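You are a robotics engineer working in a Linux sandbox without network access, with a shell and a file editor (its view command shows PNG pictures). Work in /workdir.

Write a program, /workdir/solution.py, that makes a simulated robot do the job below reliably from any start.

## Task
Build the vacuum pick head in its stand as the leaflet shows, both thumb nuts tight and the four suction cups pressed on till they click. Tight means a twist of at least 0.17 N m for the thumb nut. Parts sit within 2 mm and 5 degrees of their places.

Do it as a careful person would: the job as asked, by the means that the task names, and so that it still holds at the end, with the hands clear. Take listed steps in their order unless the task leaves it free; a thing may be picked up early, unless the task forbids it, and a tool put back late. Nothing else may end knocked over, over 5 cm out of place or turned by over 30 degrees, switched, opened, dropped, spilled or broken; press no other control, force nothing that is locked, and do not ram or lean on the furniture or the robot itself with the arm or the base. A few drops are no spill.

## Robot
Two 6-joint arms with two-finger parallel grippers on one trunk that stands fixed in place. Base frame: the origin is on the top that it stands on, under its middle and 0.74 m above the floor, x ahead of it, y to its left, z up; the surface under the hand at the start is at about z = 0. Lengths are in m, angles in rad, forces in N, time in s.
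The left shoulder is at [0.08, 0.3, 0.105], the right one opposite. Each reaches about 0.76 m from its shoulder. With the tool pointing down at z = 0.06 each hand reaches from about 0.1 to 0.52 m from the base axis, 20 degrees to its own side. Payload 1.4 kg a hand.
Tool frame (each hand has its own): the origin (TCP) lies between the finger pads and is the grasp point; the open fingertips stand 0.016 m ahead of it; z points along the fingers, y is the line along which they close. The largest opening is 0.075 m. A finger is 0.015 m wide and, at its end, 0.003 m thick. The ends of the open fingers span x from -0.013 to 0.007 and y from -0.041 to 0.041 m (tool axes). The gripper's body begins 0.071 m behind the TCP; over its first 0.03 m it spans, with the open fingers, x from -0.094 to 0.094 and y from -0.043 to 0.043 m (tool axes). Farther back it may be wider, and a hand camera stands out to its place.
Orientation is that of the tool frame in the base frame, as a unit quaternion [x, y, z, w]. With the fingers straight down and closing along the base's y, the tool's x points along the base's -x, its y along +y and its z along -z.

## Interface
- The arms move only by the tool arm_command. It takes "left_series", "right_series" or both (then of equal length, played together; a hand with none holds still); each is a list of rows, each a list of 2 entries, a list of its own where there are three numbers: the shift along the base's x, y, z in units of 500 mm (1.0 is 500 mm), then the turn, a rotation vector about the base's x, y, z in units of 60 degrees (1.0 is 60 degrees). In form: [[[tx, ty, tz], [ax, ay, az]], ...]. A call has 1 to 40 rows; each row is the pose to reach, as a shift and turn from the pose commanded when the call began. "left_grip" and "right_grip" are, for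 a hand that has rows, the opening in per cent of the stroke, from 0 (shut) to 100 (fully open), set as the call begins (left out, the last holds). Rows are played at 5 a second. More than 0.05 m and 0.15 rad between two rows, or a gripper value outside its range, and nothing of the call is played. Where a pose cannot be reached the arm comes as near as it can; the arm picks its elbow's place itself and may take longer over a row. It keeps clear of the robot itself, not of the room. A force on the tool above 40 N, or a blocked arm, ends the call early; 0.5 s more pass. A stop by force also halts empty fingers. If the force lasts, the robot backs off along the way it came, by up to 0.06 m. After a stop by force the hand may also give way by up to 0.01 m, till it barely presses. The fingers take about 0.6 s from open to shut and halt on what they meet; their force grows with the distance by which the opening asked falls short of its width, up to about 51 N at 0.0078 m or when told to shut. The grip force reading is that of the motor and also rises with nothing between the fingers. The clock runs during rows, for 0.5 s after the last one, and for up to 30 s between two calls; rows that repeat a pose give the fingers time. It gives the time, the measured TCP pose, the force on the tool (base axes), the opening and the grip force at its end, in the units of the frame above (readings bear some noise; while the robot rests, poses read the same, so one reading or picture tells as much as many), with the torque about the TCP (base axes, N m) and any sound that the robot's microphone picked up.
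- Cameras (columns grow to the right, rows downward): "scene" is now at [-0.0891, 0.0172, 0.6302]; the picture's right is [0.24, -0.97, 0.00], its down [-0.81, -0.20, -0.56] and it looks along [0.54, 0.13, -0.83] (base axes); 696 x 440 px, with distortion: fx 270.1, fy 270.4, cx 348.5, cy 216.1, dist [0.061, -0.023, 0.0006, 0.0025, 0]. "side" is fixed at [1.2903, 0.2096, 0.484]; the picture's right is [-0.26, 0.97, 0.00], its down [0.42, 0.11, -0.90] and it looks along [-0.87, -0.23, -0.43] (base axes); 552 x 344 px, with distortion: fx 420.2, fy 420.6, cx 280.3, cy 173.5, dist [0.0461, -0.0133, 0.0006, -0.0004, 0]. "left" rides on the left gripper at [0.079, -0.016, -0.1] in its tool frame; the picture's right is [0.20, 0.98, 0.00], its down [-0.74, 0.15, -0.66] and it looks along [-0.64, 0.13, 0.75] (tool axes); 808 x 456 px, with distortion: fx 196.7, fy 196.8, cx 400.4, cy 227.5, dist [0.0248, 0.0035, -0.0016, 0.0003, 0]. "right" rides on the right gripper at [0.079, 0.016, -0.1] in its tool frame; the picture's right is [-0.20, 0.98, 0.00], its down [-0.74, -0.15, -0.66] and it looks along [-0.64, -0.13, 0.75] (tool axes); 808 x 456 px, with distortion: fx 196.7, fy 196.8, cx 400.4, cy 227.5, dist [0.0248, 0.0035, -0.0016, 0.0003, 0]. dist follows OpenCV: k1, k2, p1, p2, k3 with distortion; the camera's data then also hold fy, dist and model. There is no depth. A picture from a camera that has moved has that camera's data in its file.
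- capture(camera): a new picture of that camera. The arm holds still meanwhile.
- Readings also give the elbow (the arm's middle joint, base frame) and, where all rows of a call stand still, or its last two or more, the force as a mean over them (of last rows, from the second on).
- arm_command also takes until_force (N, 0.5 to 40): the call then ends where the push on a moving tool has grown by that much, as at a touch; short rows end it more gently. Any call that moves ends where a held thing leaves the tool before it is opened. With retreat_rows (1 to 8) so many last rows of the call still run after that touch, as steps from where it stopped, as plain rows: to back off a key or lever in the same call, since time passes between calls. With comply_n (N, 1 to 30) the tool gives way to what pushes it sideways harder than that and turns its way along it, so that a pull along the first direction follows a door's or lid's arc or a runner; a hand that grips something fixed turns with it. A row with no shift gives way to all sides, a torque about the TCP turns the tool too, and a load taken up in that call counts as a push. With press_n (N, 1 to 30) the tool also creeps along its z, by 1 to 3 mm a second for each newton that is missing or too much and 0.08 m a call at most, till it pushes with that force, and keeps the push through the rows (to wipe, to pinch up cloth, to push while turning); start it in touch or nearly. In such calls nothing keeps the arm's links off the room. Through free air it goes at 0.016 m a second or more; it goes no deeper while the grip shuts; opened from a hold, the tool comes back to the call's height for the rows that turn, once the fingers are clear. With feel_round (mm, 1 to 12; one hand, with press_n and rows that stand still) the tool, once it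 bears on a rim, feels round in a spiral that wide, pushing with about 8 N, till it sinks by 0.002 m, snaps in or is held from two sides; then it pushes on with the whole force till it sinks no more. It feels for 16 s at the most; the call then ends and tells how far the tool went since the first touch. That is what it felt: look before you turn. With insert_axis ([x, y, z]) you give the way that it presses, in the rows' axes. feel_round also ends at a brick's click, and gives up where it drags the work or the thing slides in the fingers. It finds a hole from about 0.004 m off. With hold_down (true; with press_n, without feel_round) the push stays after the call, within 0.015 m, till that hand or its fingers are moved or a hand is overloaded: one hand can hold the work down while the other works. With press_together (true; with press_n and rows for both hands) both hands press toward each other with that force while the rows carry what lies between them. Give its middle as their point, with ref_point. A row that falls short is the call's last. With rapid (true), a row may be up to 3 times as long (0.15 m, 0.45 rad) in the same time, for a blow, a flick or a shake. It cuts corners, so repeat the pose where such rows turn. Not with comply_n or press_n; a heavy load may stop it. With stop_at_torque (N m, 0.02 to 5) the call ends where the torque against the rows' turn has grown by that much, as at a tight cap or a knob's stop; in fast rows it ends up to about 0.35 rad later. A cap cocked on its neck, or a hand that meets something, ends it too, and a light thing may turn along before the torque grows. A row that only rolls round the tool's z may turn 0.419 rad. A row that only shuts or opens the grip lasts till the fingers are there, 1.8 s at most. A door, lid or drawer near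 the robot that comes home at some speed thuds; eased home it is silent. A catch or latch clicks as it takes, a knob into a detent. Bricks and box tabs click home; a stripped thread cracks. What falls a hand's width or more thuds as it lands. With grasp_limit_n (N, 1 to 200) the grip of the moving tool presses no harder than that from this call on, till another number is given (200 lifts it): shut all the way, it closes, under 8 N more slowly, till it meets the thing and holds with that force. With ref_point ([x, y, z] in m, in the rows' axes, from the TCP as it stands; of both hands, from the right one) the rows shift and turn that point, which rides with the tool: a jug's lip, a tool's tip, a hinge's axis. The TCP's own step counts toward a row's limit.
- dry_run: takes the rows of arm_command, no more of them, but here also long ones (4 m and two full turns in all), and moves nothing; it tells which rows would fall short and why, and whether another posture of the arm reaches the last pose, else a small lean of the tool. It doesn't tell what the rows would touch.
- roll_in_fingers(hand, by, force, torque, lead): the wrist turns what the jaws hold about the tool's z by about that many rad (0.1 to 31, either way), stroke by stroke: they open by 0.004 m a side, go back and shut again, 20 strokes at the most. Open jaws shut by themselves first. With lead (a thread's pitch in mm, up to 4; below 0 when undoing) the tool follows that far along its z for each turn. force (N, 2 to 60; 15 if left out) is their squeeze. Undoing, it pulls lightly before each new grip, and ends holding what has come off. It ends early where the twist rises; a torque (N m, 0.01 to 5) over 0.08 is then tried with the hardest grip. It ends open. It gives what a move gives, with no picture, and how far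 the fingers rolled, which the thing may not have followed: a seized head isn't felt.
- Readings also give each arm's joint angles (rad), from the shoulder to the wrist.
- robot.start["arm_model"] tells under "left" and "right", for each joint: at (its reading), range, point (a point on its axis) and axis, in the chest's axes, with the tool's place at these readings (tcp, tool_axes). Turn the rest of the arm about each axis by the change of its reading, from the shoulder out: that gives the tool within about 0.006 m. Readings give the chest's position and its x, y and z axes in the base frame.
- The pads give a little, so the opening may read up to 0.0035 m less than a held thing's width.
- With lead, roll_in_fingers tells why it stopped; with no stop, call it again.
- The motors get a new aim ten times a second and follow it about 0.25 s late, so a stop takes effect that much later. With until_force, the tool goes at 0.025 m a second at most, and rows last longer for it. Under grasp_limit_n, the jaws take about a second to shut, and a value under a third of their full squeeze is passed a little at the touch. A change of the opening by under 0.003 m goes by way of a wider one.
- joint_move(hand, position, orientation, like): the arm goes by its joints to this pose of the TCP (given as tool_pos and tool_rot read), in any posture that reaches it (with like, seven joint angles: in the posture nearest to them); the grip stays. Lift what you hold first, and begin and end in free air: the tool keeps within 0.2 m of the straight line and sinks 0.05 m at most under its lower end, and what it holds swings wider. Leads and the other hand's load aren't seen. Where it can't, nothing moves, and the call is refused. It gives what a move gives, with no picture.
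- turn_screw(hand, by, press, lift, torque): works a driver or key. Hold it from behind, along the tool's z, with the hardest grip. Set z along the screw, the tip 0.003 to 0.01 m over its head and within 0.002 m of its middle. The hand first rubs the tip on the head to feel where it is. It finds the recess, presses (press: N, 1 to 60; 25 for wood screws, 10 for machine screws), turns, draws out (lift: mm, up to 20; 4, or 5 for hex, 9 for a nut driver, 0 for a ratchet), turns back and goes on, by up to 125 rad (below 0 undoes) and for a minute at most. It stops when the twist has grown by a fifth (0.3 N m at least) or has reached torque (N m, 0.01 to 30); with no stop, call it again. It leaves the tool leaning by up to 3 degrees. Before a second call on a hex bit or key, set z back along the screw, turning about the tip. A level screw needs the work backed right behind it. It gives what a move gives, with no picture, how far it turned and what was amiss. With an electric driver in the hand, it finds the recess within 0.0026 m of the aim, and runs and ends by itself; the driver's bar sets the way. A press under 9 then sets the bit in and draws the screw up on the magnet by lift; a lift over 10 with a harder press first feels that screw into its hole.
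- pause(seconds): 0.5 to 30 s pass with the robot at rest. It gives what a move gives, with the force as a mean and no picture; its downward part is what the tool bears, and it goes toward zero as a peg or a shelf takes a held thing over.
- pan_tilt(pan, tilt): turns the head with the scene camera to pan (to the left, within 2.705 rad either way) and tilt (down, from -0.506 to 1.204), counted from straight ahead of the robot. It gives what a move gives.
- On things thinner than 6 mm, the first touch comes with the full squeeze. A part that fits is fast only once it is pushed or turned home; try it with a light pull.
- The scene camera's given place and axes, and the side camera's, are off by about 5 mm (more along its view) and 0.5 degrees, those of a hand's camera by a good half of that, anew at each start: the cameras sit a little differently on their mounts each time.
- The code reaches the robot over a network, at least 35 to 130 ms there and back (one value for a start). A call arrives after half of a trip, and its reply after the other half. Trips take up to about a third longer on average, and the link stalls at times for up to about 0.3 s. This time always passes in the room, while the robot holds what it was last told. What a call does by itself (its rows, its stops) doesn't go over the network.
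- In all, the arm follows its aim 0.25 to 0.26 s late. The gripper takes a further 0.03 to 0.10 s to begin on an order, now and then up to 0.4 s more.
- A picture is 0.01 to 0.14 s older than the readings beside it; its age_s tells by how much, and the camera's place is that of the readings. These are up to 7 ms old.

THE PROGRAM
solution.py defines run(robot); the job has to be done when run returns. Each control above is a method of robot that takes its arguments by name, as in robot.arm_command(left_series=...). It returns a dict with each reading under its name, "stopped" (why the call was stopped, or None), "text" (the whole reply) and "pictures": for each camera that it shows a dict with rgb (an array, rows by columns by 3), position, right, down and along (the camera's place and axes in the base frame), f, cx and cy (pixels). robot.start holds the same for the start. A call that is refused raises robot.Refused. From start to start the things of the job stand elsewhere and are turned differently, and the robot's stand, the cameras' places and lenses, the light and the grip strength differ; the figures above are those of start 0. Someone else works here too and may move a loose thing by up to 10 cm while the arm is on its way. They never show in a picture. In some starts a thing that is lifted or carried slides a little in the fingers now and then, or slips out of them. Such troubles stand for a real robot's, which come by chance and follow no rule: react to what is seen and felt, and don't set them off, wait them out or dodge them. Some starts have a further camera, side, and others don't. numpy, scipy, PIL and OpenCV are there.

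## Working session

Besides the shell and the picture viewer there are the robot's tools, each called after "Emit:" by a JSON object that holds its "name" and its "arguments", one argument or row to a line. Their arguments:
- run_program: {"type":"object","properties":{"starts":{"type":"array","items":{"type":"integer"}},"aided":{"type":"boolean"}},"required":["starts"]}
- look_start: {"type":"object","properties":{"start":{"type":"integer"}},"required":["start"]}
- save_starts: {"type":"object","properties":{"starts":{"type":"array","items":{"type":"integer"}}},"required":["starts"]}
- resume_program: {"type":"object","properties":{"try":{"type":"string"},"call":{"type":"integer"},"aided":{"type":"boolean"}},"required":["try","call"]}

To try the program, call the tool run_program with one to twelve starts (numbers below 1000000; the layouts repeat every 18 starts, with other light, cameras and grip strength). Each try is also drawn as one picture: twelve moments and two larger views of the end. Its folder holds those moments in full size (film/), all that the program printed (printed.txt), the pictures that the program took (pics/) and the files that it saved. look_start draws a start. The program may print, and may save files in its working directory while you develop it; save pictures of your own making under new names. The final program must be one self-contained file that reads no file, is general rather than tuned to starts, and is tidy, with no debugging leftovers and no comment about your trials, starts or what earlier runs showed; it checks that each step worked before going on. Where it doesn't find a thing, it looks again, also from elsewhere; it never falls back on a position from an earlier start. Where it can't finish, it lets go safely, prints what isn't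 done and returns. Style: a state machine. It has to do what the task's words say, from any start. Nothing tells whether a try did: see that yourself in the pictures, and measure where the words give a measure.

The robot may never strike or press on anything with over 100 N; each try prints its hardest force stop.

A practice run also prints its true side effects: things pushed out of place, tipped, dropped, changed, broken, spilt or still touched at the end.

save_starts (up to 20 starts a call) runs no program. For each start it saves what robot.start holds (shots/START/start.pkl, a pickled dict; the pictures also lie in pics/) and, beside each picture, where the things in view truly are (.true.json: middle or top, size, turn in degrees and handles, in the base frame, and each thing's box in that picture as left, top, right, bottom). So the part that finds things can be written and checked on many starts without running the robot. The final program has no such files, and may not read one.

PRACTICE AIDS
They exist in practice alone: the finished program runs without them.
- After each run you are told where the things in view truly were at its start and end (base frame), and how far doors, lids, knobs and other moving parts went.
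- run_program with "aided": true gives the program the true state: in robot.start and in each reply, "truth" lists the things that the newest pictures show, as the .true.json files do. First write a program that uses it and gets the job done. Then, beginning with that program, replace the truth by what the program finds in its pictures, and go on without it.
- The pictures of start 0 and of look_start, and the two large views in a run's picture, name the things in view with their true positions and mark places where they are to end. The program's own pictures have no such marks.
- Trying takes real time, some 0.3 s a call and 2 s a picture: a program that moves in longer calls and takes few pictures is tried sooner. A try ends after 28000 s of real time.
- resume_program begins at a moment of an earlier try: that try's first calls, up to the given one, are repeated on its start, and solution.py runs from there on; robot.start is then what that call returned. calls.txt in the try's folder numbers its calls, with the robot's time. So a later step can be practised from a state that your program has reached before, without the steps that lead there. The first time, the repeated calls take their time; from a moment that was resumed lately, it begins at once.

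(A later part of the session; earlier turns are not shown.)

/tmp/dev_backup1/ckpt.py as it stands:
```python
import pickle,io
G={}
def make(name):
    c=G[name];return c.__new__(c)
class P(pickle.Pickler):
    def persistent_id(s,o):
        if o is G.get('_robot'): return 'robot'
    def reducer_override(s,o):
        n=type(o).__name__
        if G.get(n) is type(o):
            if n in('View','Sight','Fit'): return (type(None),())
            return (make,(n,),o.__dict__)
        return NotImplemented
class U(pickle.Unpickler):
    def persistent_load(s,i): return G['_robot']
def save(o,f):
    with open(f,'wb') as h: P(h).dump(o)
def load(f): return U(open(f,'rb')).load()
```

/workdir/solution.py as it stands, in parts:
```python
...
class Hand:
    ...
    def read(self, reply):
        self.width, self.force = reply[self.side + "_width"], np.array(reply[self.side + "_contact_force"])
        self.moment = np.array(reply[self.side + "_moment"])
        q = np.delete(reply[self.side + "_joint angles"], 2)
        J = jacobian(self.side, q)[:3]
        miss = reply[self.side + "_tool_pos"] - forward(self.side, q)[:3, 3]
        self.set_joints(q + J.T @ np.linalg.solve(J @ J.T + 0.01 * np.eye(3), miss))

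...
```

```bash
cd /workdir/dev; ls; cat parts.txt; cat /tmp/m1.txt | tail -30; wc -l p_*.py; ls ../runs | tail -20
```

```text
D.json
__pycache__
armerr.py
ba.py
ba0.pkl
ba1.pkl
ba2.py
base0.py
base1.py
build.py
ckpt.py
dev_tail.py
dims.py
fake.py
fing.py
fing2.py
h_cal.py
h_dry.py
h_grip.py
h_nut.py
h_press.py
h_prof.py
h_step.py
lib.py
mock.py
models.py
old
ortho.py
ov.py
p_arm.py
p_fit.py
p_geom.py
p_grasp.py
p_hand.py
p_job.py
p_plan.py
p_shape.py
p_survey.py
p_things.py
p_view.py
p_world.py
parts.txt
t_block.py
t_c.py
t_cal.py
t_cal2.py
t_dry.py
t_dry2.py
t_far.py
t_far2.py
t_far3.py
t_far4.py
t_far5.py
t_far6.py
t_nutcol.py
t_plan.py
t_prof.py
t_reach.py
t_step.py
t_step2.py
t_step3.py
t_stroke.py
t_survey.py
t_survey2.py
t_wall.py
t_way.py
util.py
p_geom
p_shape
p_view
p_fit
p_things
p_arm
p_survey
p_world
p_hand
p_plan
p_grasp
p_job
0: bal12.8p59[78 0 8]*SHIFT(was 13.0) bal12.8p59[78 0 8]*SHIFT(was 13.0) bal8.1p59[48 0 8] stl2.5p45 stl2.3p40 stl2.2p40 stl2.2p30 pll7.3p50[25 1 0]* nul2.1p25 Tlp20:160 nul4.0p45 Tlp50:45 Tlp20:160 cul2.8p50 cul2.5p45 cul2.4p40 cul2.3p35 END finish cpu49 move980 looks160
1: bar7.9p59[40 0 10] bar7.9p59[40 0 10] stl2.5p45 stl2.5p45 stl2.3p45 stl2.2p40 stl2.2p35 pll10.9p53[92 0 3]*SHIFT(was inf) pll6.0p53[55 0 3] nul2.1p25 Tlp20:160 nul4.2p45 Tlp50:45 Tlp20:160 cul2.9p50 cul2.6p45 cul2.5p40 cul2.1p35 END finish cpu66 move1010 looks164
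2: bal4.7p50[0 0 5] bal4.7p50[0 0 5] stl1.7p20 stl1.9p20 stl2.0p25 stl1.9p20 pll6.4p56[20 0 3] nul1.8p10 Tlp5:170 nul3.5p-20 Tlp10:170 Tlp5:170 cul1.7p15 cul1.8p15 cul1.8p10 cul1.6p10 END finish cpu38 move833 looks154
3: bal3.2p45[0 0 5] bal3.2p45[0 0 5] stl1.7p20 stl1.9p20 stl2.0p25 stl1.9p20 pll2.7p30[0 0 3] nul1.8p10 Tlp5:170 nul2.1p15 Tlp10:170 Tlp5:170 cul1.8p15 cul1.8p15 cul1.8p10 cul1.6p10 END finish cpu29 move827 looks154
6: bar8.9p65[48 0 8] bar8.9p65[48 0 8] stl2.5p50 stl2.5p50 stl2.3p45 stl2.2p40 stl2.1p30 pll5.6p53[44 0 3] nul2.2p25 Tlp20:160 nul4.0p45 Tlp50:45 Tlp20:160 cul2.8p50 cul2.6p45 cul2.5p40 cul2.5p35 END finish cpu70 move978 looks158
7: bal4.7p25[20 4 5]* bal4.7p25[20 4 5]* stl1.7p30 stl1.8p25 stl1.8p15 stl1.6p15 pll2.5p35[0 0 3] nul2.6p0 Tlp5:170 nul3.0p-5 Tlp5:170 Tlp5:170 cul1.5p10 cul1.7p10 cul1.6p10 cul2.1p10 END finish cpu39 move860 looks158
   123 p_arm.py
   127 p_fit.py
    94 p_geom.py
   191 p_grasp.py
   244 p_hand.py
   519 p_job.py
   114 p_plan.py
   115 p_shape.py
   131 p_survey.py
   119 p_things.py
    91 p_view.py
   202 p_world.py
  2070 total
019_start11
019_start17
019_start3
019_start9
020_start0
020_start1
020_start10
020_start11
020_start12
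020_start17
020_start2
021_start0
021_start1
021_start10
021_start11
021_start15
021_start16
021_start2
021_start6
021_start8
```

```bash
cd /workdir/dev; cat p_job.py
```

```text
# ---------------------------------------------------------------- the job

SEARCH_ORDER = ("leaflet", "stand", "plate rest", "board", "block", "bar rest", "nut", "nut")
NEEDED = {"bar": 1, "stem": 4, "plate": 1, "nut": 2, "cup": 4}
GRIP = {"bar": 200, "plate": 200, "stem": 30, "cup": 25, "nut": 30}                 # newtons
ENTRY = {"bar": 10, "plate": 42, "stem": SPIGOT, "cup": 10, "nut": 7}               # how high over its seat a part first meets it
HOME = {"bar": 4, "plate": 4, "stem": 5, "cup": 7, "nut": 3}                        # and under what height it is in
LEADING = {"bar": [(-90, 0, 0), (90, 0, 0)], "plate": [(-60, 0, 0), (60, 0, 0)],    # the points of it that have to line up
           "stem": [(0, 0, -SPIGOT)], "cup": [(0, 0, 0)], "nut": [(0, 0, 0)]}
PLATE_TOP = BAR_HEIGHT + FLANGE + PLATE_HEIGHT
MOST_TROUBLES = 9           # at any one step


class Seat:
    """A place for a part on another thing, or on the table."""

    def __init__(self, parent, local):
        self.parent, self.local = parent, local
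        self.final = parent is not None and parent.root().kind == "stand"

    def pose(self):
        return self.local if self.parent is None else self.parent.pose() @ self.local

    def turned(self):
        return Seat(self.parent, self.local @ pose(rot_z(np.pi)))


class Job:
    """The state machine: each state is a method that returns the name of the next."""

    def __init__(self, robot):
        self.world = World(robot)
        self.seated, self.run_down, self.tight, self.shifted, self.troubles = [], [], [], [], 0
        self.hand = self.part = self.carry = self.hold = self.source = self.seat = self.heading = self.strokes = None
        self.scouted = []

    def step(self, state):
        try:
            return getattr(self, state)()
        except (Trouble, self.world.robot.Refused) as trouble:
            print(f"{state}: {trouble}")
            self.troubles += 1
            return "recover" if self.troubles <= MOST_TROUBLES else "give_up"

    def advance(self, done):
        """Notes that a step has been done with the present part."""
        done.append(self.part)
        self.troubles = 0
        for hand in self.world.hands.values():
            hand.shunned = []

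    # Finding the things.

    def prepare(self):
        world = self.world
        for hand in world.hands.values():
            hand.calibrate(world.view(hand.side))
        for hand in world.hands.values():
            hand.take_command()
            fold(hand, np.r_[hand.q[0], PARKED["right"][1:]])
        fold(world.hands["left"], PARKED["left"])
        world.call("pan_tilt", pan=0.15, tilt=1.03)
        return "survey"

    def overviews(self):
        """Pictures of the table: by the head, and then by each hand from on high."""
        world = self.world
        for hand in world.hands.values():
            park(hand)
        yield world.overview()
        for hand, posture in product(world.hands.values(), LOOKOUTS):
            with suppress(Trouble):
                park(world.other(hand))
                travel(hand, posture, STROKE)
                yield world.overview(hand)

    def cover(self, overview, root):
        for thing in self.world.things:
            if thing.root() is root:
                overview.cover(thing.shape, thing.pose())

    def find(self, overview, kind, thing):
        """Seeks a thing of this kind, which is new or else may have been moved; says whether it was found."""
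        world = self.world
        loads = LOADS[kind] if thing is None else [(load.kind, load.pose_on_parent()) for load in world.loads(thing)]
        sure, T = overview.find(kind, loads, None if thing is None or kind == "nut" else thing.pose())
        print(" ", kind, round(sure, 2), T[:2, 3], round(yaw_of(T) / DEG))
        if sure < SURE:
            return False
        if thing is None:
            thing = world.add(kind, None, T, np.zeros(6))
            for load, local in loads:
                world.add(load, thing, local, spread_of(0.3, 0.3 * (load not in ROUND), 0, 0))
        thing.put(None, T, spread_of(4, 1.0 * (kind != "nut"), 0, 0))
        world.belief.tie(thing.slot, overview.slots, overview.slopes(T, world.belief.x))
        self.cover(overview, thing)
        return True

    def survey(self):
        """Finds whatever is still needed and hasn't been found, or may have been moved."""
        world, sought = self.world, []
        for k, kind in enumerate(SEARCH_ORDER):
            thing = (world.all(kind) + [None, None])[SEARCH_ORDER[:k].count(kind)]
            if thing is None or thing.root().kind not in ("stand", "leaflet") and (kind == "nut" or world.loads(thing)):
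                sought.append((kind, thing))
        for overview in self.overviews():
            for thing in world.things:
                if thing.parent is None and (thing.kind, thing) not in sought:
                    self.cover(overview, thing)
            sought = [(kind, thing) for kind, thing in sought if not self.find(overview, kind, thing)]
            if not sought:
                return "choose"
        if any(thing is None for _, thing in sought):
            raise Trouble("not found: " + ", ".join(kind for kind, _ in sought))
        return "choose"

    def scout(self):
        """Takes the hand's measure of the stand, before the hand has to pass close by it."""
        hand, stand = self.hand, self.world.one("stand")
        point, room = stand.pose()[:3, 3], Room(hand, parked=True)
        postures = [hand.joints_to(pose(tool_axes(heading, pitch * DEG), point + height * UP), 0.04)
                    for heading in headings_at(hand, point, 30)[3:6] for pitch, height in product((10, 25, 40), (0.13, 0.16))]
        park(self.world.other(hand))
        travel(hand, min((q for q in postures if q is not None), key=lambda q: strain_of(q) + room.risk(q, STROKE), default=None))
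        self.see(stand, doubt=12)
        self.scouted.append(hand)
        return "choose"

    # Deciding what comes next.

    def done(self, kind):
        return [part for part in self.seated if part.kind == kind]

    def free_places(self, kind, places, height):
        """The seats along the bar that have no such part yet, the farthest from the robot first."""
        bar = self.world.one("bar")
        seats = [Seat(bar, place(x, height)) for x in places]
        seats = [s for s in seats if all(norm((part.pose() - s.pose())[:2, 3]) > 0.01 for part in self.done(kind))]
        return sorted(seats, key=lambda seat: -norm(seat.pose()[:2, 3] - (0, -0.1)))

    def choose(self):
        """The leaflet's order; the plate rocks on the stems, so both nuts are run down before either is tightened."""
        world, nuts, self.hand = self.world, self.done("nut"), None
        if not self.done("bar"):
            return self.plan("bar", Seat(world.one("stand"), place(0, POCKET_FLOOR)))
        if len(self.done("stem")) < 4:
            return self.plan("stem", self.free_places("stem", HOLES, BAR_HEIGHT)[0])
        if not self.done("plate"):
            return self.plan("plate", Seat(world.one("bar"), place(0, BAR_HEIGHT + FLANGE)))
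        waiting = [nut for nut in nuts if nut not in self.run_down]
        if not waiting and len(nuts) < 2:
            return self.plan("nut", self.free_places("nut", STUDS, PLATE_TOP + THREAD_START)[-1])
        if len(self.tight) < 2:
            self.part = (waiting or [nut for nut in nuts if nut not in self.tight])[-1]
            return "reach_nut"
        if len(self.done("cup")) < 4:
            return self.plan("cup", self.free_places("cup", HOLES, BAR_HEIGHT + STEM_BODY)[0])
        return "finish"

    def plan(self, kind, seat):
        """Picks the part of this kind that is easiest to carry to the seat; one that lies askew on the stand goes first."""
        goals = [seat.pose()] if kind in ROUND else [seat.pose(), seat.turned().pose()]
        parts, carries = [part for part in self.world.all(kind) if part not in self.seated], []
        for part in [part for part in parts if part.root().kind == "stand"] or parts:
            if all(carry.cost > 3 for carry in carries):
                carries.append(Carry(self.world, part, goals))
                if kind not in ROUND and part.root().kind.endswith("rest") and part not in self.shifted and carries[0].cost > 5:
                    carries.append(Shift(self.world, part, goals, carries[0].cost))
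        carry = min(carries, key=lambda c: c.cost, default=None)
        if carry is None or carry.cost == np.inf:
            raise Trouble(f"no hand can carry the {kind}")
        self.carry, self.hand, self.part, self.seat = carry, carry.hand, carry.part, seat
        g = carry.grasp
        print("carry", kind, carry.hand.side, round(carry.cost, 2), (g.at / MM).round(), round(g.pitch / DEG), round(g.cost, 1), g.square, type(carry).__name__, round(carries[0].cost, 1))
        return "approach" if self.hand in self.scouted else "scout"

    # Taking a part.

    def see(self, *things, doubt=4):
        if not self.world.look(self.hand, *things, doubt=doubt):
            raise Trouble(f"the {things[0].kind} isn't where it was thought to be")

    def line_up(self, thing, goal, points, tolerance):
        """Looks and corrects till these points of the tool are at their places at the goal."""
        hand = self.hand
        for _ in range(4):
            self.see(thing)
            if hand.off(goal(), points) < tolerance:
                return
            hand.settle(goal(), points, 0.7 * tolerance, 4)
        if hand.off(goal(), points) > tolerance + 0.001:
            raise Trouble("the hand doesn't come to its place")

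    def pinch(self, width, force):
        self.hand.grip(0, force, 5)
        if not width - 0.005 < self.hand.width < width + 0.004:
            raise Trouble("the fingers don't hold the part as they should")

    def approach(self):
        world, hand, part, carry = self.world, self.hand, self.part, self.carry
        grasp, lift, opening = carry.grasp, LIFT[part.kind], carry.grasp.width + SPARE_OPENING
        park(world.other(hand))
        high = hand.joints_to(carry.tool(0.065), 0.04)
        clear = high is not None and Room(hand).risk(high, opening) < 1.5
        travel(hand, high if clear else hand.joints_to(carry.tool(lift)), opening)
        if part.root().kind != "stand":
            part.root().doubt(2)
        self.see(part, doubt=12)
        if clear:
            hand.move(carry.tool(lift - 0.003), 0.06)
            self.see(part)
        hand.settle(carry.tool(lift - 0.006), [grasp.tip], 0.002, 2)
        hand.move(carry.tool(0.001))
        self.line_up(part, carry.tool, [grasp.tip], 0.0012)
        return "shift" if isinstance(carry, Shift) else "take"

    def drag(self, tool, force):
        """Moves the hand to this pose, with a force for the friction of what it moves along."""
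        hand = self.hand
        way = (tool - hand.pose())[:3, 3] * (1, 1, 0)
        hand.move(tool, 0.02, learn=False, effort=force * (way / norm(way) + 0.5 * UP * (hand.width < self.carry.pinch.width + 0.004))
                  @ hand.slopes(self.carry.pinch.tip)[:3])

    def shift(self):
        """Turns the part with the open fingers, then pinches its end and draws it nearer."""
        hand, part, shift, rest = self.hand, self.part, self.carry, self.part.parent
        self.shifted.append(part)
        if not np.allclose(shift.turned, part.local):
            self.drag(shift.pinch.tool(rest.pose() @ shift.turned), 0.2 * WEIGHTS[part.kind])
        self.pinch(shift.pinch.width, 20)
        self.drag(shift.pinch.tool(rest.pose() @ shift.drawn), 0.4 * WEIGHTS[part.kind])
        hand.relax()
        hand.grip(shift.pinch.width + SPARE_OPENING, 200, 3)
        local = inverse(rest.pose()) @ hand.pose() @ inverse(shift.pinch.tool(pose()))
        part.put(rest, flat_pose(*local[:2, 3], yaw_of(local), part.local[2, 3]), spread_of(4, 3, 0, 0))
        rest.doubt(3)
        hand.move(shift.pinch.above(hand.pose(), LIFT[part.kind], True))
        self.see(part, rest, doubt=12)
        return "choose"

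    def take(self):
        hand, part, grasp = self.hand, self.part, self.carry.grasp
        self.pinch(grasp.width, GRIP[part.kind])
        self.world.look(hand, part, doubt=0)
        if part.root().kind != "stand":
            self.source = Seat(part.parent, part.pose_on_parent())
        self.attach()
        hand.move(grasp.above(hand.pose(), LIFT[part.kind], True))
        part.doubt(0.5)
        self.see(part)
        return "bring"

    def attach(self):
        """The part now goes with the hand; the pads have drawn it to their middle and, lying flat, squared it."""
        hand, part, grasp = self.hand, self.part, self.carry.grasp
        local = inverse(hand.pose()) @ part.pose()
        across = np.array([0, 1.0, 0]) - local[1, 2] * local[:3, 2] if part.kind in ROUND else local[:3, 1] * np.sign(local[1, 1])
        R = rot_of(np.cross(across / norm(across), (0, 1, 0)) * grasp.square) @ local[:3, :3]
        part.put(hand, pose(R, apply(local, grasp.at) * (1, 0, 1) - R @ grasp.at), spread_of(1.5, 4) * (not grasp.square))
        part.doubt(1)
        hand.held, hand.weight, self.hold = part, WEIGHTS[part.kind], Hold(grasp, part)

    # Putting it in its seat.

    def goal(self, height=0.0):
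        """The tool's pose that has the held part so high over its seat."""
        return shifted(self.hold.tool(self.seat.pose(), self.heading), height * UP)

    def points(self):
        return apply(self.part.pose_on_parent(), np.array(LEADING[self.part.kind]) * MM)

    def heights(self):
        return self.hand.miss(self.goal(), self.points())[:, 2]

    def bring(self):
        hand, part, seat = self.hand, self.part, self.seat
        poses = [seat.pose()] if part.kind in ROUND else [seat.pose(), seat.turned().pose()]
        cost, best, self.heading = Station(hand, part, poses, False).best(self.hold)
        if cost == np.inf:
            raise Trouble(f"the {part.kind} can't be brought to its seat as it is held")
        self.seat = seat if best is poses[0] else seat.turned()
        travel(hand, hand.joints_to(self.goal(HOVER[part.kind])))
        part.doubt(0.5)
        if seat.final and seat.parent.kind == "bar":
            seat.parent.doubt(0.4)
        self.see(part, *[seat.parent.root()] if seat.parent else ())
        hand.move(self.goal(ENTRY[part.kind] * MM + 0.007))
        self.see(part)
        return "insert"

    def insert(self):
        hand, entry, self.world.heard = self.hand, ENTRY[self.part.kind] * MM, ""
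        for _ in range(3):
            hand.nudge(self.goal(entry + 0.004), self.points())
            self.line_up(self.part, lambda: self.goal(entry + 0.003), self.points(), 0.0009)
            if self.lower():
                return "press" if self.part.kind == "cup" and self.seat.final else "release"
            hand.move(self.goal(entry + 0.007))
            self.part.doubt(1)
            self.see(self.part)
        raise Trouble(f"the {self.part.kind} doesn't go into its seat")

    def clicked(self):
        return self.part.kind == "cup" and "snap" in self.world.heard

    def push(self, force, step=0.004, stir=0.0):
        """One step down with this force behind it, after stirring the part round so wide a circle; gives how far it sank."""
        hand, before, middle = self.hand, self.heights().mean(), self.points().mean(0)
        path = [turned_about(shifted(self.goal(before - 0.002), stir * rot_z(a)[:, 0]), self.seat.pose()[:3, 3],
                             stir / 0.12 * np.sin(2 * a) * (self.part.kind not in ROUND))
                for a in np.linspace(0, 2 * np.pi, 13) if stir]
        path = [hand.joints_to(T, 0.0) for T in path + [self.goal(before - step)]]
        if any(q is None for q in path):
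            raise Trouble("a pose is out of reach")
        hand.follow(path, hold=1, learn=False, effort=-force * hand.slopes(middle)[2])
        print("   push", force, stir, (self.heights() / MM).round(1))
        return before - self.heights().mean()

    def lower(self):
        """Lets the part down; where it catches, pushes harder and stirs it. Says whether it got into its seat."""
        home, caught = HOME[self.part.kind] * MM, 0
        for _ in range(40):
            sank = self.push(2 * min(caught, 2), stir=np.clip(caught - 1.5, 0, 3.5) * MM * (caught > 2))
            caught = caught + 1 if sank < 0.001 else min(caught, 1) if sank > 0.003 else caught
            if self.clicked() or caught > 6 or caught > 1 and self.heights().max() < home - 0.001:
                break
        self.part.doubt(0.5)
        self.world.look(self.hand, self.part)
        print("  depth", (self.heights() / MM).round(1))
        return self.clicked() or self.heights().max() < home

    def press(self):
        for force, stir in ((5, 0), (8, 0), (11, 0), (11, 0.001), (14, 0), (17, 0), (20, 0)):
            if not self.clicked():
                self.push(force, 0.002, stir)
        if not self.clicked():
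            raise Trouble("the cup doesn't click")
        return "release"

    def open_up(self):
        hand = self.hand
        hand.weight = 0.0
        hand.relax()
        hand.grip(hand.width + SPARE_OPENING, 200, 3)
        hand.held = None

    def release(self):
        world, hand, part, seat = self.world, self.hand, self.part, self.seat
        self.open_up()
        part.put(seat.parent, seat.local, spread_of(1.0, 0.5, 1.5, 1))
        world.look(hand, part, doubt=0)
        hand.rise(HOVER[part.kind])
        self.see(part, doubt=0)
        error = world.belief.x[part.slot]
        print("seated", part.kind, error * 1000)
        if seat.final:
            if not self.clicked() and (abs(error[2]) > 0.004 or norm(error[3:5]) > 8 * DEG):
                raise Trouble(f"the {part.kind} hasn't stayed in its seat")
            play = flat_pose(error[0], error[1], error[5]) if part.kind == "bar" else pose()
            part.put(seat.parent, seat.local @ play, spread_of(0.4, 0.15, 0.6 if part.kind == "nut" else 0.1, 0.1))
            self.advance(self.seated)
        return "choose"

    # Turning the nuts.

    def clearance(self):
        """How high the nut stands over the plate."""
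        return self.part.pose_on_parent()[2, 3] - PLATE_TOP * MM

    def reach_nut(self):
        world, nut = self.world, self.part
        strokes = self.strokes = Strokes(world, nut, shifted(nut.pose(), -self.clearance() * UP))
        hand = self.hand = strokes.hand
        print("strokes", hand.side, round(strokes.grasp.pitch / DEG), round(strokes.first / DEG), round(strokes.last / DEG), round(strokes.easiest / DEG))
        park(world.other(hand))
        travel(hand, hand.joints_to(strokes.tool(strokes.easiest, 0.022)), NUT_OPENING)
        self.see(nut, doubt=0)
        hand.settle(strokes.tool(strokes.easiest, 0.018), [strokes.grasp.tip], 0.002, 2)
        hand.move(strokes.tool(strokes.easiest, 0.001))
        self.line_up(nut, lambda: strokes.tool(strokes.easiest), [strokes.grasp.tip], 0.0015)
        return "tighten" if nut in self.run_down else "screw"

    def swing_to(self, heading):
        """Takes the open fingers round the nut."""
        hand, strokes = self.hand, self.strokes
        hand.grip(NUT_OPENING, 200, 1)
        hand.follow(strokes.path(heading), hold=1)
        hand.settle(strokes.tool(heading), [strokes.grasp.tip], 0.0025, 2, 1)

    def stroke(self, angle):
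        """Grips the nut and turns it by this angle at most; says whether it turned freely."""
        hand, nut, strokes = self.hand, self.part, self.strokes
        self.swing_to(min(strokes.first, max(strokes.last + angle, strokes.easiest + angle / 2)))
        self.pinch(0.024, 20)
        start = strokes.heading()
        free = hand.follow(strokes.path(max(start - angle, strokes.last), THREAD_LEAD * MM), hold=1, learn=False, stop_at_torque=0.2)
        nut.local = shifted(nut.local, THREAD_LEAD * MM * (strokes.heading() - start) / (2 * np.pi) * UP)
        self.world.belief.loosen(nut.slot[2:3], [0.06 * MM])
        print("   stroke", free, round((start - strokes.heading()) / DEG), round(self.clearance() / MM, 2))
        return free

    def screw(self):
        """Runs the nut down till it is just clear of the plate."""
        turned = 0.0
        for _ in range(90):
            angle = (self.clearance() - 0.0008) / (THREAD_LEAD * MM) * 2 * np.pi
            if angle < 0.5:
                self.advance(self.run_down)
                return "tighten" if len(self.run_down) == 2 else "leave_nut"
            free = self.stroke(angle)
            turned += min(angle, self.strokes.first - self.strokes.last)
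            if not free or turned > min(5.0, angle - 0.5):
                self.see(self.part, doubt=0)
                turned = 0.0
        raise Trouble("the nut doesn't go down")

    def tighten(self):
        for _ in range(24):
            if not self.stroke(np.pi) and self.twist():
                self.advance(self.tight)
                return "leave_nut"
        raise Trouble("the nut doesn't get tight")

    def twist(self):
        """Twists the nut with a known torque and a firm grip; says whether it holds against that."""
        hand, strokes = self.hand, self.strokes
        self.swing_to(strokes.easiest)
        self.pinch(0.024, 45)
        for torque in (0.1, 0.2, 0.3, 0.4, 0.4, 0.4):
            before = strokes.heading()
            hand.move(turned_about(hand.pose(), self.part.pose()[:3, 3], -0.005), learn=False,
                      effort=-torque * hand.slopes(strokes.grasp.tip)[5])
            print("   twist", torque, round((before - strokes.heading()) / DEG, 1))
            if strokes.easiest - strokes.heading() > 15 * DEG:
                return False
        return before - strokes.heading() < 1.0 * DEG

    def leave_nut(self):
        hand, strokes = self.hand, self.strokes
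        hand.relax()
        self.swing_to(strokes.easiest)
        hand.move(strokes.tool(strokes.easiest, 0.022))
        self.see(self.part, doubt=0)
        print("nut at", round(self.clearance() / MM, 2))
        return "choose"

    # When something has gone wrong.

    def recover(self):
        """Gets the hand clear and goes on from where that leaves the job."""
        hand, part = self.hand, self.part
        if hand is None:
            return "survey"
        if not hand.aim_known:
            hand.take_command()
        if hand.bound_for is not None:
            hand.shunned.append(hand.bound_for)
        if hand.held is None:
            return "withdraw"
        if hand.width < 0.6 * self.hold.width - 0.002:
            return "miss"
        if self.seat.final and self.clicked():
            return "release"
        if hand.pose()[2, 3] < 0.17:
            hand.rise(HOVER[part.kind])
        part.doubt(3)
        self.see(part, doubt=8)
        if self.troubles % 3 == 0:
            self.seat = self.source
        return "bring"

    def withdraw(self):
        hand = self.hand
        hand.relax()
        hand.grip(max(hand.width, NUT_OPENING if self.part.kind in ROUND else 0.05), 200, 3)
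        if hand.pose()[2, 3] < 0.15:
            hand.rise(0.04)
        self.hand = None
        return "survey"

    def miss(self):
        """The part has left the fingers."""
        hand, part = self.hand, self.part
        hand.held, hand.weight = None, 0.0
        part.put(self.source.parent, self.source.local, spread_of(3, 2, 0, 0))
        hand.grip(self.hold.width + SPARE_OPENING, 200, 3)
        self.world.look(hand, part, doubt=12)
        self.world.view("scene")
        return "withdraw"

    def give_up(self):
        """Sets down what is held and says what isn't done."""
        hand = self.hand
        if hand is not None and hand.held is not None:
            with suppress(Trouble, self.world.robot.Refused):
                for _ in range(40):
                    height = hand.pose()[2, 3]
                    hand.move(shifted(hand.pose(), -0.008 * UP), learn=False)
                    if height - hand.pose()[2, 3] < 0.002:
                        break
            with suppress(Trouble, self.world.robot.Refused):
                self.open_up()
                hand.rise(0.04)
        left = [f"{count - len(self.done(kind))} {kind} to fit" for kind, count in NEEDED.items() if len(self.done(kind)) < count]
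        print("Not done:", ", ".join(left + [f"{2 - len(self.tight)} nut to tighten"] * (len(self.tight) < 2)))
        return "finish"

    def finish(self):
        for hand in self.world.hands.values():
            with suppress(Trouble, self.world.robot.Refused):
                park(hand)
        return None


def run(robot):
    job, state = Job(robot), "prepare"
    while state:
        state = job.step(state)
```

```bash
cd /workdir/dev; ps aux | grep mock | head; cat build.py dev_tail.py; python3 build.py; wc -l ../solution.py; python3 -c "import ast;ast.parse(open('/workdir/solution.py').read())"
```

```text
agent     6483  0.0  0.0   4320  2688 ?        S    00:39   0:00 grep mock
import sys,re,glob
a=dict(x.split('=') for x in sys.argv[1:] if '=' in x)
src=open('/workdir/dev/p_head.py').read() if glob.glob('/workdir/dev/p_head.py') else ''
for p in open('/workdir/dev/parts.txt').read().split(): src+=open(f'/workdir/dev/{p}.py').read().strip('\n')+'\n\n\n'
src=src.rstrip('\n')+'\n'
if 'final' not in sys.argv:
    res=None
    if 'ck' in a:
        run,n=a['ck'].split(':');res=(glob.glob(f'/workdir/runs/{run}*/ck{int(n):04d}.pkl')[0],int(n));print(res)
    src+=f"\n_RESUME={res!r}\n_STOP={a.get('stop')!r}\n_OVERLAY={a.get('ov','1')=='1'}\n_HOOK=None\n"
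    tail=open('/workdir/dev/dev_tail.py').read()
    if 'quiet' not in a or a['quiet']=='1':
        tail+='''
_out=open('trace.txt','w');_print=print
def print(*a,**k):
    _print(*a,file=_out,flush=True)
    if not str(a[0]).startswith(' ') and not str(a[0]).startswith(('=== ','carry','seated','strokes','nut at')) or str(a[0]).startswith('=== END'): _print(*a)
'''
    src+=tail
    if 'hook' in a: src+='\n'+open('/workdir/dev/'+a['hook']).read()+'\n_HOOK=hook\n'
open('/workdir/solution.py','w').write(src);compile(src,'solution.py','exec');print(len(src.split('\n')),'lines')

# ================= development only =================
import sys as _sys, time as _time, pickle as _pickle, traceback as _tb
_sys.path.insert(0, '/workdir/dev')
import ckpt as _ck
np.set_printoptions(precision=3, suppress=True, linewidth=220)
def _f(v, k=1000, n=1): return '[' + ' '.join(f'{x*k:.{n}f}' for x in np.ravel(v)) + ']'
class _Robot:
    def __init__(s, r, n): s.r, s.start, s.Refused, s.n, s.truth, s.t, s.log = r, r.start, r.Refused, n, None, 0, []
    def __getattr__(s, name):
        def f(**k):
            rep = getattr(s.r, name)(**k); s.n += 1
            s.truth = rep.get('truth', s.truth); s.t = rep.get('time', s.t)
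            s.log.append((s.n, name, k, {a: b for a, b in rep.items() if a not in ('pictures', 'truth', 'arm_model')}))
            extra = [l for l in rep['text'].split('\n') if not l.startswith(('left_', 'right_', 'time', 'chest', 'head', 'truth', 'Picture', 'picture', 'ok', 'OK', 'stops so far')) and 'joints allow' not in l and l.strip()]
            if name != 'capture' and (rep['stopped'] or extra): print(f'  #{s.n} {name} !!', rep['stopped'], str(extra)[:400])
            return rep
        return f
_send = Hand.send
def send(self, aims, width=None, **o):
    q0 = self.q.copy(); ok = _send(self, aims, width, **o); r = self.world.robot
    print(f'  #{r.n} t{r.t:.0f} {self.side[0]} n{len(aims)} p{_f(self.pose()[:3,3])} dq{_f(self.q-q0,n=0)} lag{_f(self.aim-self.q,n=0)} F{_f(self.force,1,0)} w{self.width*1000:.1f}' + (f' {({k:v for k,v in o.items() if "series" not in k})}' if o else ''))
    return ok
Hand.send = send
_move = Hand.move
def move(self, T, *a, **o):
    ok = _move(self, T, *a, **o); d = difference(self.pose(), T)
    print(f'      miss{_f(d[:3])} {_f(d[3:],1/DEG)}'); return ok
Hand.move = move
_nudge = Hand.nudge
def nudge(self, T, points, *a, **o):
    b = self.miss(T, points); ok = _nudge(self, T, points, *a, **o)
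    print(f'      nudge{_f(b)} -> {_f(self.miss(T, points))} {_f(difference(self.pose(), T)[3:],1/DEG)}'); return ok
Hand.nudge = nudge
_NAMES = {'bar': 'vacuum bar', 'plate': 'keeper plate', 'stem': 'cup stem', 'cup': 'suction cup', 'nut': 'thumb nut', 'block': 'stem block', 'board': 'peg board'}
_MID = {'bar': 11, 'plate': 4, 'stem': 15.5, 'cup': 11, 'nut': 8, 'block': 10, 'board': 8}
def _truth(world, t):
    T = world.robot.truth; T = T['things'] if isinstance(T, dict) else T
    if not T or t.kind not in _NAMES: return ''
    c = apply(t.pose(), (0, 0, _MID[t.kind] * MM)); m = [x for x in T if x['name'] == _NAMES[t.kind]]
    if not m: return ''
    x = min(m, key=lambda x: norm(x['centre'] - c))
    return f" true{_f(x['centre'],n=0)} yaw{x['yaw']} tilt{x['tilt']} err{_f(c-x['centre'])}"
_look = World.look
def look(self, hand, thing, *a, **k):
    p0 = hand.pose(); t0 = _time.process_time(); ok = _look(self, hand, thing, *a, **k); s = self.sight; d = difference(hand.pose(), p0); fit = s.fit; n = self.robot.n
    sup = ' '.join(f'{t.kind[:2]}{s.support(t):.1f}' for i, t in enumerate(s.things) if fit.share[fit.owner == i].sum() > 12 and norm(t.pose()[:3,3]-hand.pose()[:3,3]) < .13)
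    print(f'  #{n} LOOK {hand.side[0]} {ok} sup{fit.support()[0]:.2f} z{fit.surprise:.1f} jump{_f(d[:3])}{_f(d[3:],1/DEG)} {sup} cpu{_time.process_time()-t0:.1f}')
    t = thing or hand.held
    if t is not None:
        print(f'      {"held" if t is hand.held else "sees"} {t.kind} s{s.support(t):.2f} at{_f(t.pose()[:3,3])} up{_f(t.pose()[:2,2],1/DEG)} yaw{yaw_of(t.pose())/DEG:.1f} x{_f(self.belief.x[t.slot])}' + _truth(self, t))
    if _OVERLAY and len(fit.owner):
        im = cv2.resize(s.view.rgb, None, fx=2, fy=2, interpolation=cv2.INTER_CUBIC).clip(0, 255).astype(np.uint8)
        for uv, f in zip(fit.outline.pixels(fit.x), fit.found):
            cv2.circle(im, tuple((((uv + .5) * 2 - .5) * 16).round().astype(int).tolist()), 11, (0, 255, 0) if f else (255, 0, 0), -1, cv2.LINE_AA, 4)
        cv2.imwrite(f'ov{n:04d}.jpg', im[:700, 300:1316][::-1, ::-1, ::-1], [cv2.IMWRITE_JPEG_QUALITY, 88])
    return ok
World.look = look
def run(robot):
    r = _Robot(robot, _RESUME[1] if _RESUME else 0); _ck.G.update(globals()); _ck.G['_robot'] = r; t0 = _time.time()
    r.truth = robot.start.get('truth')
    if _RESUME: job, state = _ck.load(_RESUME[0])
    else: job, state = Job(r), 'prepare'
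    try:
        if _HOOK: state = _HOOK(job, state)
        while state and state != _STOP:
            print(f'=== {state} #{r.n} t{r.t:.0f} real{_time.time()-t0:.0f}'); _ck.save((job, state), f'ck{r.n:04d}.pkl')
            state = job.step(state) if hasattr(job, 'step') else getattr(job, state)()
        print(f'=== END {state} #{r.n} t{r.t:.0f} real{_time.time()-t0:.0f}'); _ck.save((job, state), f'ck{r.n:04d}.pkl')
    except Exception: print(_tb.format_exc())
    for h in job.world.hands.values(): print(' ', h.side, 'foot', _f(job.world.belief.x[h.foot_slot]), 'off', _f(job.world.belief.x[h.offset_slot]), 'lag', _f(h.lag.state.T, n=0))
    _pickle.dump(r.log, open('log.pkl', 'wb'))
2159 lines
2158 ../solution.py
```

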